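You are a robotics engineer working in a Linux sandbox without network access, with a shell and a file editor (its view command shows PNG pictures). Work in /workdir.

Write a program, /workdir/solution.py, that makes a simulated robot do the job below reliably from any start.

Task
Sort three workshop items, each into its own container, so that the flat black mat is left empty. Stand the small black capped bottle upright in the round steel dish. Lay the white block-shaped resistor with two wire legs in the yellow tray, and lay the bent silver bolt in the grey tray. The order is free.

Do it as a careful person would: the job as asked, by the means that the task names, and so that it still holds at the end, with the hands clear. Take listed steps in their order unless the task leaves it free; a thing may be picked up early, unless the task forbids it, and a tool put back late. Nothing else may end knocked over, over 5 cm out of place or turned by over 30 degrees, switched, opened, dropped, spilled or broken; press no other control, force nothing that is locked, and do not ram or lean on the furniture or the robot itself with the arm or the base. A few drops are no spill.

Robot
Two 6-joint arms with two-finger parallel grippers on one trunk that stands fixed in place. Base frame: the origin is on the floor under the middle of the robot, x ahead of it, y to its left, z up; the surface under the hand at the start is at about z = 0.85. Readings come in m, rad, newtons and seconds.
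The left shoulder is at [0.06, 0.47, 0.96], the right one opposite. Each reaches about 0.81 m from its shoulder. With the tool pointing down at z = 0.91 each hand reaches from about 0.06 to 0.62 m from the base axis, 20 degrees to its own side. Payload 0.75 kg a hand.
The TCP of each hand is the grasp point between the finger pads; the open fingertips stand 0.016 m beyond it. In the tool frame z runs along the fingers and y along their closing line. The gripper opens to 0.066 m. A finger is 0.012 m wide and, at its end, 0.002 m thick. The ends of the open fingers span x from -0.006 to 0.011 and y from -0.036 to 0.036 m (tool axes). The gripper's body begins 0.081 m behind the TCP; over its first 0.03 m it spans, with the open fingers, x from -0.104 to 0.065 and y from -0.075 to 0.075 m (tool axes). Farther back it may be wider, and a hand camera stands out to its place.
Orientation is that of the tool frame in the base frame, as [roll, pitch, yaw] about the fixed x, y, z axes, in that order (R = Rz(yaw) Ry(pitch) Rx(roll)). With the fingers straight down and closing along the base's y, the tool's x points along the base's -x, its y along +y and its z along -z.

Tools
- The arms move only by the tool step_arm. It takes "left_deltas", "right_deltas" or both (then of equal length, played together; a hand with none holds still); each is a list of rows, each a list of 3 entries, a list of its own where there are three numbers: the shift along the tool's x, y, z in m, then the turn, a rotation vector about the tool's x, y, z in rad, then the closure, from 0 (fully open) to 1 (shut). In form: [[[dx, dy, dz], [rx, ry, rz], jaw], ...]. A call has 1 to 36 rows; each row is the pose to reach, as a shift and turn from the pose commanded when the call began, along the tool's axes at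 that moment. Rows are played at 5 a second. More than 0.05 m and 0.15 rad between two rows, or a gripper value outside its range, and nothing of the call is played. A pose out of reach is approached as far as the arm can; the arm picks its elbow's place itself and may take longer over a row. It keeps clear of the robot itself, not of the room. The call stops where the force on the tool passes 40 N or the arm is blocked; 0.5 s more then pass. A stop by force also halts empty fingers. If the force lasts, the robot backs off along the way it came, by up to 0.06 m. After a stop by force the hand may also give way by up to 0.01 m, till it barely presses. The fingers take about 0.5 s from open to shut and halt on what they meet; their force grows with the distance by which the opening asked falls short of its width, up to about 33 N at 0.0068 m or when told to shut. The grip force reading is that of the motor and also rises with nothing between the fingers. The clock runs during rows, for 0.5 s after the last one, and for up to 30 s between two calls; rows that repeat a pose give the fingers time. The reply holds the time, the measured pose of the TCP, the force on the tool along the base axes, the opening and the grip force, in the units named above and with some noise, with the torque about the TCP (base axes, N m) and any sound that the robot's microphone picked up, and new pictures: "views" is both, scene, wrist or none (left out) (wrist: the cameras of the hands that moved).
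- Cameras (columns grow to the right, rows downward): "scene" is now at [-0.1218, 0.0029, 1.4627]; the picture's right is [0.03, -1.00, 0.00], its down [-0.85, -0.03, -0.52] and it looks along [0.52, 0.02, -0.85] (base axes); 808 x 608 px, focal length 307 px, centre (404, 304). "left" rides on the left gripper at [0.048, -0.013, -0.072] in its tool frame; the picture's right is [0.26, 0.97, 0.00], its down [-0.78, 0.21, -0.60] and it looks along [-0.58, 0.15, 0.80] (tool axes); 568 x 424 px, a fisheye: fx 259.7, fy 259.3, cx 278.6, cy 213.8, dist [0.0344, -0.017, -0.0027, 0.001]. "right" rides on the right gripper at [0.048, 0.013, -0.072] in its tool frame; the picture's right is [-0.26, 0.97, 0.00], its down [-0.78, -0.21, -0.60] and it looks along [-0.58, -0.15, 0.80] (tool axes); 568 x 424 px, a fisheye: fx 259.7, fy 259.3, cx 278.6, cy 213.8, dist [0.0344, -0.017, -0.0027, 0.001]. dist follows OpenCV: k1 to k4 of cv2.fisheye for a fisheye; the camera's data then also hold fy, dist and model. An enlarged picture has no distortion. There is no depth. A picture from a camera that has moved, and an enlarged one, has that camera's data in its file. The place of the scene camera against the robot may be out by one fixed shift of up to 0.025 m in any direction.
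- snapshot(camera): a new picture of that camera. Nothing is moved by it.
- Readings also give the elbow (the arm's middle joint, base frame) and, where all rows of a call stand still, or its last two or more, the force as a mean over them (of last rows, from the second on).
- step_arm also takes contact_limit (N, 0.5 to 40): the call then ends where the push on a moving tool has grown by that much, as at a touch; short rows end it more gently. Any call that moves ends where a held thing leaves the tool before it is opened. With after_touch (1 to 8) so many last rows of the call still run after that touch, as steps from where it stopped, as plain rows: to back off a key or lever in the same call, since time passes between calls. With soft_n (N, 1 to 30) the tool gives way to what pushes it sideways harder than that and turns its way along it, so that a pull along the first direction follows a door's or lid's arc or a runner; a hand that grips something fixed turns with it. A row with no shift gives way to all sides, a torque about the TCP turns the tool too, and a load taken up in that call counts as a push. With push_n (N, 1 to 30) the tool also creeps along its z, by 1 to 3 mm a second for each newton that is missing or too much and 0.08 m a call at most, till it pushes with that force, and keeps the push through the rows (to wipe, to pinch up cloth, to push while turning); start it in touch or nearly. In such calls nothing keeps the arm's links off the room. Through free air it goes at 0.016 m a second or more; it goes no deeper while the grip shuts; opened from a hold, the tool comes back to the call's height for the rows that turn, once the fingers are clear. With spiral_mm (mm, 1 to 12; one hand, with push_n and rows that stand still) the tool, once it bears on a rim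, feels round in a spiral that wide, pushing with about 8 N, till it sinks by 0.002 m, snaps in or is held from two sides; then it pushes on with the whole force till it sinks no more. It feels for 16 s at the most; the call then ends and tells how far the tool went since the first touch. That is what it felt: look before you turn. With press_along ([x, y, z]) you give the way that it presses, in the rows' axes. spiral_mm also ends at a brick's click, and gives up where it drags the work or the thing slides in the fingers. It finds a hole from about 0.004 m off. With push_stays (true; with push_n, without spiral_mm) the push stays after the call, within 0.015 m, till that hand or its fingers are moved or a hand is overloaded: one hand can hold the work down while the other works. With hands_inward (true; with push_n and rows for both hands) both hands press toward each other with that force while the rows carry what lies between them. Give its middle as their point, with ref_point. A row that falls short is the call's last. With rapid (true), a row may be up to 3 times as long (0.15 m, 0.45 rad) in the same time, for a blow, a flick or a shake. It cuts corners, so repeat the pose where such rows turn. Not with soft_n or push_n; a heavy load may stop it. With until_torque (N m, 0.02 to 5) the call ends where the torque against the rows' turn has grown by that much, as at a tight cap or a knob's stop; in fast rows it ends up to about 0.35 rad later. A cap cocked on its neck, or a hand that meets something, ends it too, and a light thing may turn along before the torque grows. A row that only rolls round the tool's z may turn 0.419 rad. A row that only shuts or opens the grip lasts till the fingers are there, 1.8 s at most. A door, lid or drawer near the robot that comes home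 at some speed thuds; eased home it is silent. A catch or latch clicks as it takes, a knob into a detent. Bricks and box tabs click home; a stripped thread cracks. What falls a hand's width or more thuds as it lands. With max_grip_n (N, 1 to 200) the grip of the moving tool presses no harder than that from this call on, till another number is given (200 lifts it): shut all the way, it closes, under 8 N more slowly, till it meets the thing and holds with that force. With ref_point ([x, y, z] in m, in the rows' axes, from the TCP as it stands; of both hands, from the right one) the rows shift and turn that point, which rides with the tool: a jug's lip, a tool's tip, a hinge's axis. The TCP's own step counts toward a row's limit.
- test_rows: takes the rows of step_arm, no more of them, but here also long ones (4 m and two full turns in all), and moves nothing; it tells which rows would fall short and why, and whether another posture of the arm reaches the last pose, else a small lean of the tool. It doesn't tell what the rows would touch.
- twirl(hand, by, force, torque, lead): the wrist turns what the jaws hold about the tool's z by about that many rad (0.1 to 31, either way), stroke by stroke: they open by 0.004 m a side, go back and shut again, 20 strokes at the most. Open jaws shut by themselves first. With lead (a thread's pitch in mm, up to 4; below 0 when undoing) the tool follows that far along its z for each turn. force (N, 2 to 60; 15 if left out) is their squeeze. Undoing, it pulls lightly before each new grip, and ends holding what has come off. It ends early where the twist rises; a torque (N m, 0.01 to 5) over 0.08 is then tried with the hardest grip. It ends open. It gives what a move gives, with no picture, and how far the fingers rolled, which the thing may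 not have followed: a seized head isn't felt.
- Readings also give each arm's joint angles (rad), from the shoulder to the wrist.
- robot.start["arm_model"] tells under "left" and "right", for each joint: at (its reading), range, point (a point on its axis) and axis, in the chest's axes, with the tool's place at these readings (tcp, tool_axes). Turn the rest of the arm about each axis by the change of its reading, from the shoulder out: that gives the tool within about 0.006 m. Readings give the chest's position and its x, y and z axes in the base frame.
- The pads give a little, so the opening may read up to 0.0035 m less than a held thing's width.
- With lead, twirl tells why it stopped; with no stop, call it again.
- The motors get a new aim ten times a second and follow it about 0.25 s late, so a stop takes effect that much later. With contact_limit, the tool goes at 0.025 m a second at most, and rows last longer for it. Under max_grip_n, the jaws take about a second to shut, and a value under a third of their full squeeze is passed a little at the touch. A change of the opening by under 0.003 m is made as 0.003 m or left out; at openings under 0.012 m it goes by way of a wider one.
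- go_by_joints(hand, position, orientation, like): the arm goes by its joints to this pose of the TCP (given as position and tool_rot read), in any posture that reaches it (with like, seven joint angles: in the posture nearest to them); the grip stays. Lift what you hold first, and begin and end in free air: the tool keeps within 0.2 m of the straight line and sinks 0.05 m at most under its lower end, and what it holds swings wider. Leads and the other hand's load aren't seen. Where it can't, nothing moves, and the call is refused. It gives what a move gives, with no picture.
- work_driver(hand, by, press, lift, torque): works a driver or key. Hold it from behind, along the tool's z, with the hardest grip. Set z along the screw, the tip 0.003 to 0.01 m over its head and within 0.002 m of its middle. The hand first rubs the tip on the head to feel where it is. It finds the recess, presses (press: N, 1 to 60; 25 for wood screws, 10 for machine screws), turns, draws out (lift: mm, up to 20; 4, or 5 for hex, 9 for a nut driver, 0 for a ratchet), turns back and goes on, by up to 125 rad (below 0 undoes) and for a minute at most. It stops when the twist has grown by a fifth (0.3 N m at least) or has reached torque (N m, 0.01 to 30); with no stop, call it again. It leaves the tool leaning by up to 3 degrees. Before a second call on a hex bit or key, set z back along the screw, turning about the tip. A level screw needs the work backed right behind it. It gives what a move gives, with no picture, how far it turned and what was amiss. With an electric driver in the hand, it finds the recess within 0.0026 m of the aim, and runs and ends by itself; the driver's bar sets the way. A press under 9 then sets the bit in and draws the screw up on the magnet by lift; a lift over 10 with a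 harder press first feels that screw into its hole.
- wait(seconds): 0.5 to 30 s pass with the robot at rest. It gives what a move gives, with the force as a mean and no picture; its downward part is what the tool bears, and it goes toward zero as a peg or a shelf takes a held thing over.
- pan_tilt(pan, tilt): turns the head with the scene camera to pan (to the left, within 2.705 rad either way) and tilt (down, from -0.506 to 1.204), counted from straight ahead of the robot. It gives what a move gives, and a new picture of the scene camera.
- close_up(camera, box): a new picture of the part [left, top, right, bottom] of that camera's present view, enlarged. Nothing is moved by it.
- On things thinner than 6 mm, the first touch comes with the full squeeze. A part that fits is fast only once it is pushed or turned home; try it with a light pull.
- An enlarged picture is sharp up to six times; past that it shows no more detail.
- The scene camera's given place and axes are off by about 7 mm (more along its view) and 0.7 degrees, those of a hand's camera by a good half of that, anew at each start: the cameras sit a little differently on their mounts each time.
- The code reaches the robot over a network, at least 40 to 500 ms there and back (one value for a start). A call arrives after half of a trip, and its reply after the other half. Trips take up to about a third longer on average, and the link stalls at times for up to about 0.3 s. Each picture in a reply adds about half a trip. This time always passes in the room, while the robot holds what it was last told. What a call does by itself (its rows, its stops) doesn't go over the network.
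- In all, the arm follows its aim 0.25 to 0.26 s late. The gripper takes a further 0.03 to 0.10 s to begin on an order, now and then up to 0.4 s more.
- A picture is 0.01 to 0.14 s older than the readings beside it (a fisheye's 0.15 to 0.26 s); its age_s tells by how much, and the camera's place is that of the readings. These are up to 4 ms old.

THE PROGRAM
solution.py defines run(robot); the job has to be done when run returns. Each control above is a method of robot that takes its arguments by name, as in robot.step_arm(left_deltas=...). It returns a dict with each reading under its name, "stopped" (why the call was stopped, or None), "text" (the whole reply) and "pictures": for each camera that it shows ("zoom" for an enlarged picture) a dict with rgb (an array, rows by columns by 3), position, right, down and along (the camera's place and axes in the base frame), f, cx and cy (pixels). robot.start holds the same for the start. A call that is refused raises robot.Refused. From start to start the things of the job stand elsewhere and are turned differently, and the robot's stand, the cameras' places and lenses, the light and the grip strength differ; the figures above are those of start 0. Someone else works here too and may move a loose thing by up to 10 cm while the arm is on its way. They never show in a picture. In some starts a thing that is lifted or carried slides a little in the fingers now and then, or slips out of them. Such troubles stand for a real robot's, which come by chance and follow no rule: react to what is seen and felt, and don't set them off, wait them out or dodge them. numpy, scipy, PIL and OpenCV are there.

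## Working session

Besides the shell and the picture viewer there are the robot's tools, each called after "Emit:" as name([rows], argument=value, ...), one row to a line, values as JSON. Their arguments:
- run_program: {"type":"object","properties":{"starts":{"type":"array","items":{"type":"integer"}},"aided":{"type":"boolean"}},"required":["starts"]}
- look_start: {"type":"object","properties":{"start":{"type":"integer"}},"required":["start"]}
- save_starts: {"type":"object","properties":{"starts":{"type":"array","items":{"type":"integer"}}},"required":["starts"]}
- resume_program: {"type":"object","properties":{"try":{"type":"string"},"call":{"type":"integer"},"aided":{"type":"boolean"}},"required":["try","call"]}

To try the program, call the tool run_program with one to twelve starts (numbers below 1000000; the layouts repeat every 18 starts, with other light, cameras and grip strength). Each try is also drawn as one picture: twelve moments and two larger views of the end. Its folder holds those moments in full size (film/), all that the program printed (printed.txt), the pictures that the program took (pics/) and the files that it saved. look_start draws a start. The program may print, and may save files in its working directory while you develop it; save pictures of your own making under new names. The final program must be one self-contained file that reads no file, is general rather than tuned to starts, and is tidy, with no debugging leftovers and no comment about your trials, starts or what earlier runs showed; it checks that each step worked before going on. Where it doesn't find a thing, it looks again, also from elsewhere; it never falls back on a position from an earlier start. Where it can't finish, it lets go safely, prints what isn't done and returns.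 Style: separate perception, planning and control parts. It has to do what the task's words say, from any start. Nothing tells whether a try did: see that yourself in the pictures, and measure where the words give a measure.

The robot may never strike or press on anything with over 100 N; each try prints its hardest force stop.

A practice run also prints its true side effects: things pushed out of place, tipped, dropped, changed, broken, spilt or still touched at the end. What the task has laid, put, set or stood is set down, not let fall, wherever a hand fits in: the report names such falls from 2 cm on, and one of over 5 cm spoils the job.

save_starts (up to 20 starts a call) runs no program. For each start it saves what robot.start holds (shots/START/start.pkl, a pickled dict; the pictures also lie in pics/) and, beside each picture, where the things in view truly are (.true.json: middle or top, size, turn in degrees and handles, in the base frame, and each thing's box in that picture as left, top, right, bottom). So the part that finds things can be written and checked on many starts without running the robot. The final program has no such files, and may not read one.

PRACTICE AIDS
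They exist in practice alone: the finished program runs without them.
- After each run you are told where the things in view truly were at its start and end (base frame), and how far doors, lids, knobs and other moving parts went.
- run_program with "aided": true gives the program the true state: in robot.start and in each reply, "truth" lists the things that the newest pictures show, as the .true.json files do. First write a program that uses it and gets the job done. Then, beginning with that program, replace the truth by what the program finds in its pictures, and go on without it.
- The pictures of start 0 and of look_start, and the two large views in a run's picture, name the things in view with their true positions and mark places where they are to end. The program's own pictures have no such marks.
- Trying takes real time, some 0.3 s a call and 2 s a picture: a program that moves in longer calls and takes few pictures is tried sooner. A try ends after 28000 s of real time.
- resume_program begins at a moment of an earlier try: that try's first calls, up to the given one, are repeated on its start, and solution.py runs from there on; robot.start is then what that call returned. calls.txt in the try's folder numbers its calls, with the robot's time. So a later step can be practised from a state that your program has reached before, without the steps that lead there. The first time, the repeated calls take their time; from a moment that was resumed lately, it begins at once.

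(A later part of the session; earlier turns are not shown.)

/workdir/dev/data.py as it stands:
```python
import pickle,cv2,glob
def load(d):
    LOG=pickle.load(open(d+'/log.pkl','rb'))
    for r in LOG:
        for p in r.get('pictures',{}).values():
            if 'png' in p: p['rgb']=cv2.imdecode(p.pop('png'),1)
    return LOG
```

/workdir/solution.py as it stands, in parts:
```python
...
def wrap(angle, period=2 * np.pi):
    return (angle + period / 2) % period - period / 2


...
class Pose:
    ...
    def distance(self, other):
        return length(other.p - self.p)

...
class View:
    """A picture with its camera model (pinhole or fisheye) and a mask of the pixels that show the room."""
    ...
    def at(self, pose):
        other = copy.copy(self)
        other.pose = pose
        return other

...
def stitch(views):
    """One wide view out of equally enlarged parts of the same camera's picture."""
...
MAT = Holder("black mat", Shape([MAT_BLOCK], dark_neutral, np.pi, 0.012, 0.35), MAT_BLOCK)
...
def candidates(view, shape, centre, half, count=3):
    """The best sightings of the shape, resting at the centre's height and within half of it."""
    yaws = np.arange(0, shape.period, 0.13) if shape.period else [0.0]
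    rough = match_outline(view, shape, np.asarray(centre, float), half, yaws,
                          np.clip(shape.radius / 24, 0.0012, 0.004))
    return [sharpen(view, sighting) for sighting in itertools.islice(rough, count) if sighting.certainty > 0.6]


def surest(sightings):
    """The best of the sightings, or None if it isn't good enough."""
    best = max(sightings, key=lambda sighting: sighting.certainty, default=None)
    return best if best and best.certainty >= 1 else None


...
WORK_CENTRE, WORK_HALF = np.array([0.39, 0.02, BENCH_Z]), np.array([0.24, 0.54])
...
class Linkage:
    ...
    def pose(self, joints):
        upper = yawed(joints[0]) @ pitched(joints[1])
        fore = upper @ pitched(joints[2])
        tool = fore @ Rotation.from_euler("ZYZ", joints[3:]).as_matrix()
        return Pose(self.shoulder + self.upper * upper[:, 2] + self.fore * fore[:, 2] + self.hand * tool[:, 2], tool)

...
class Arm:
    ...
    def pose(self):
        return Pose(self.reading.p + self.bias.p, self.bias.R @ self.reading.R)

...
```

View /tmp/m.png

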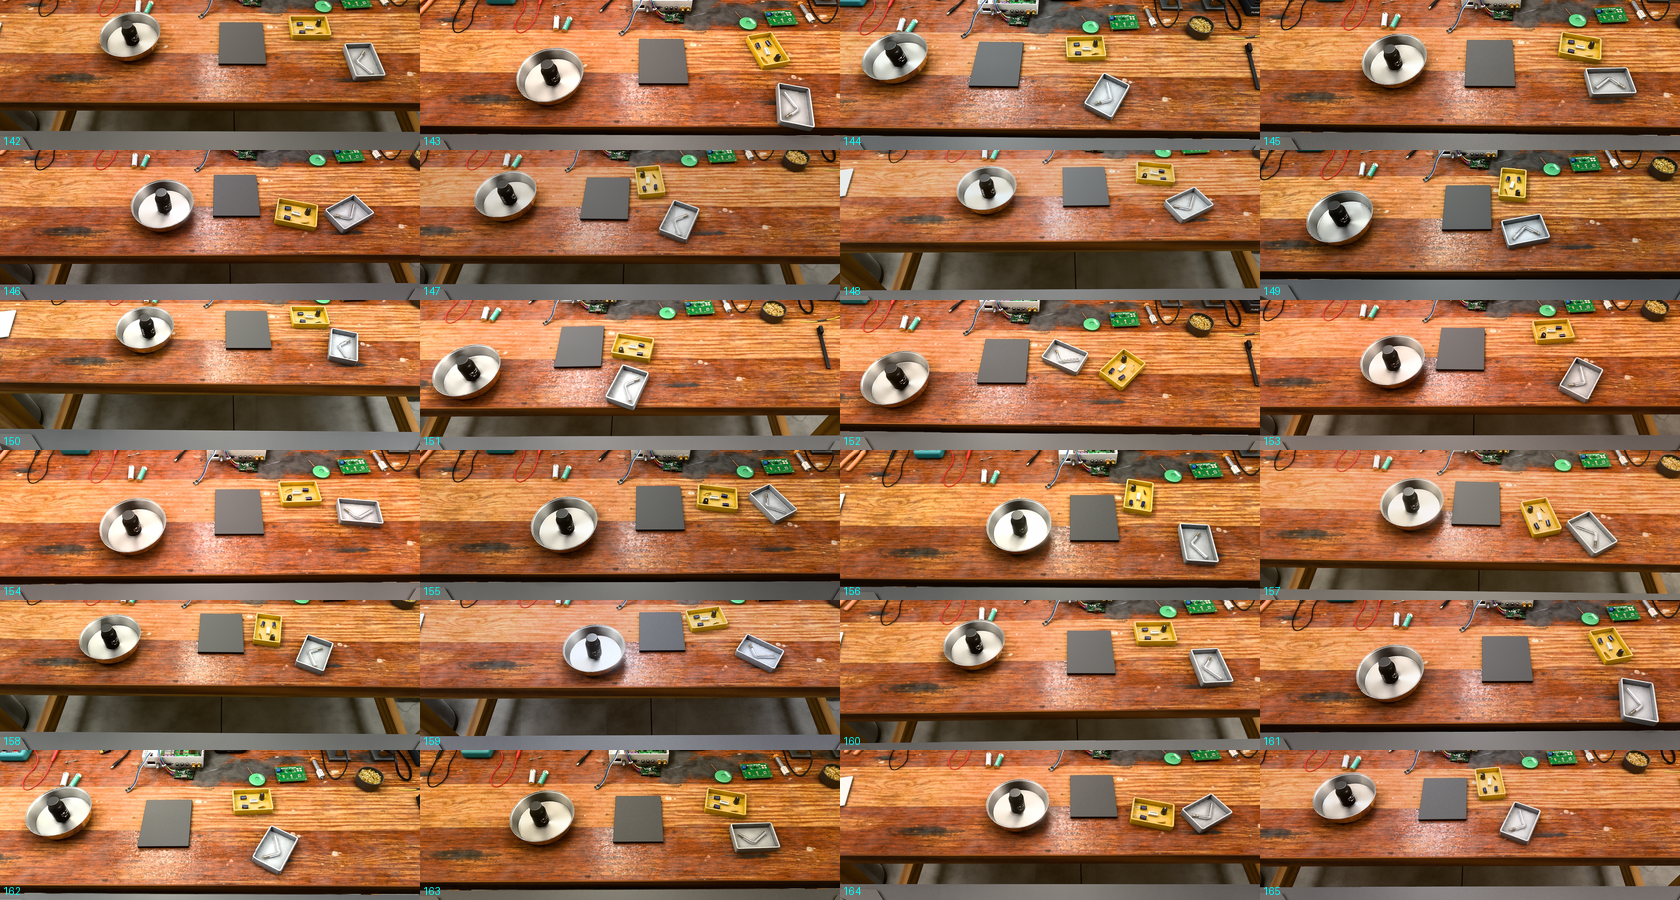

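View /tmp/m2.png

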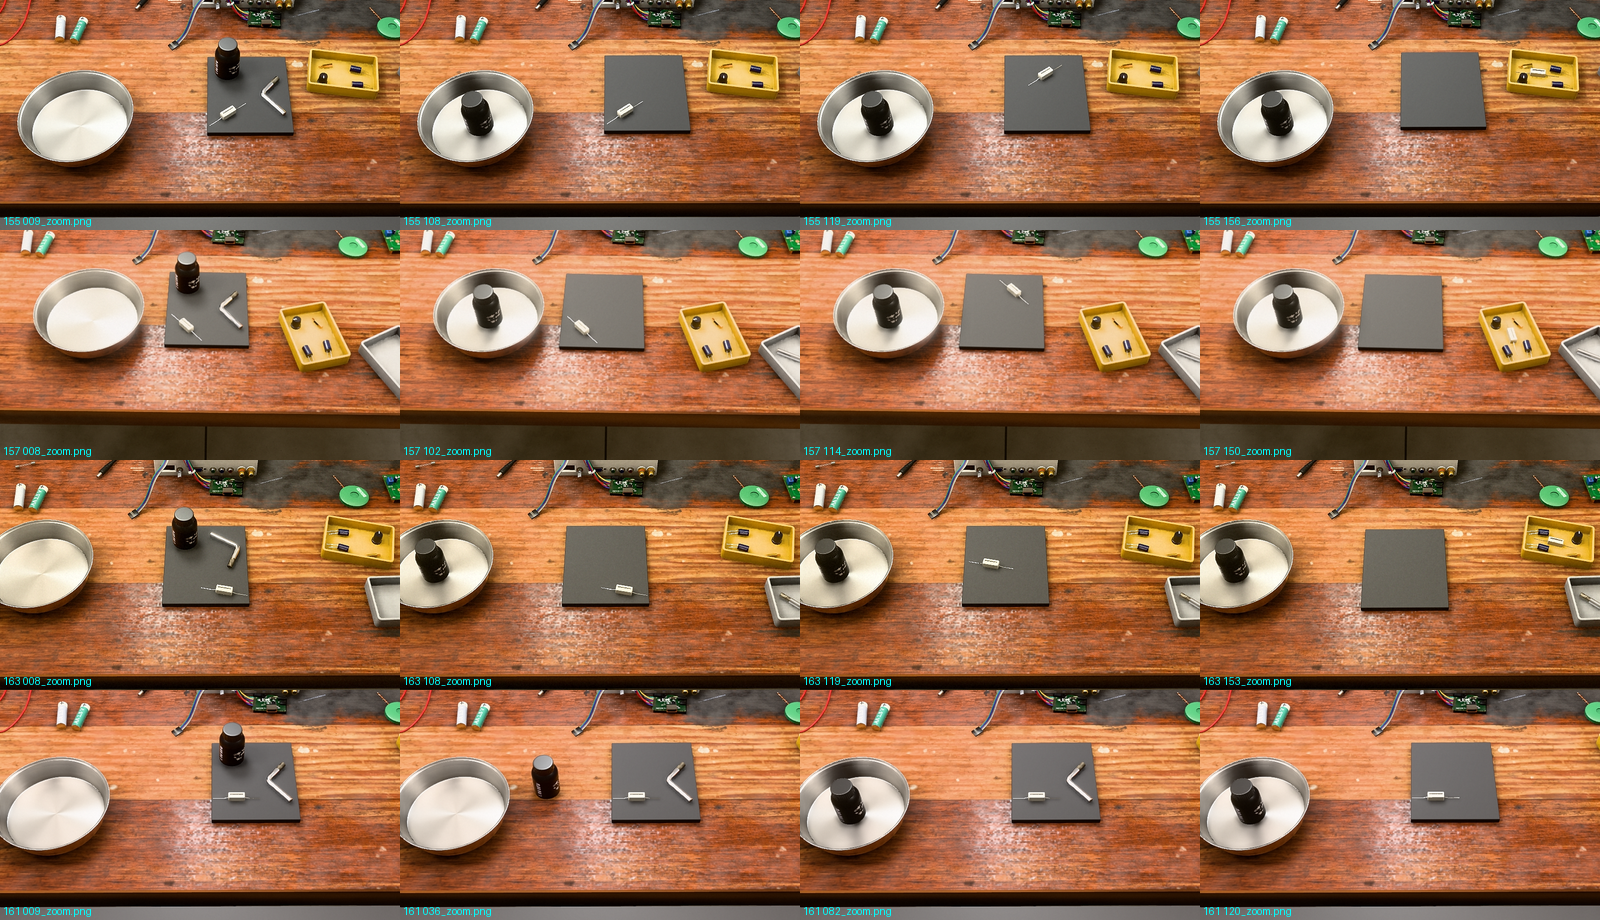

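```bash
cd /workdir/dev; cat > t74.py <<'E'
from lib import *
import json
def V(f):
    j=json.load(open(f[:-4]+'.json')); j['rgb']=np.array(Image.open(f).convert('RGB')); return View(j)
for d in sorted(glob.glob('/workdir/runs/022_*')+glob.glob('/workdir/runs/023_*')):
    z=sorted(glob.glob(d+'/pics/*_zoom.png')); a=stitch([V(f) for f in z[:3]]); b=stitch([V(f) for f in z[-3:]]).at(a.pose)
    m=[surest(candidates(v,MAT.shape,WORK_CENTRE,WORK_HALF)) for v in (a,b)]
    print(d[-3:],'%.0fmm %.0fdeg'%(1e3*m[0].pose.distance(m[1].pose),abs(np.degrees(wrap(m[0].pose.yaw-m[1].pose.yaw,np.pi)))),end='; ')
E
python t74.py; md5sum ../solution.py
```

```text
142 2mm 0deg; 143 8mm 0deg; 144 7mm 0deg; 145 7mm 1deg; 146 7mm 0deg; 147 7mm 1deg; 148 2mm 0deg; 149 6mm 0deg; 150 7mm 0deg; 151 10mm 1deg; 152 7mm 1deg; 153 7mm 1deg; 154 0mm 0deg; 155 13mm 0deg; 156 9mm 0deg; 157 10mm 1deg; 158 7mm 0deg; 159 7mm 0deg; 160 8mm 1deg; 161 2mm 0deg; 162 10mm 1deg; 163 7mm 0deg; 164 1mm 0deg; 165 1mm 1deg; 28dba3c7bbc21fb0b47955e44a98313c  ../solution.py
```

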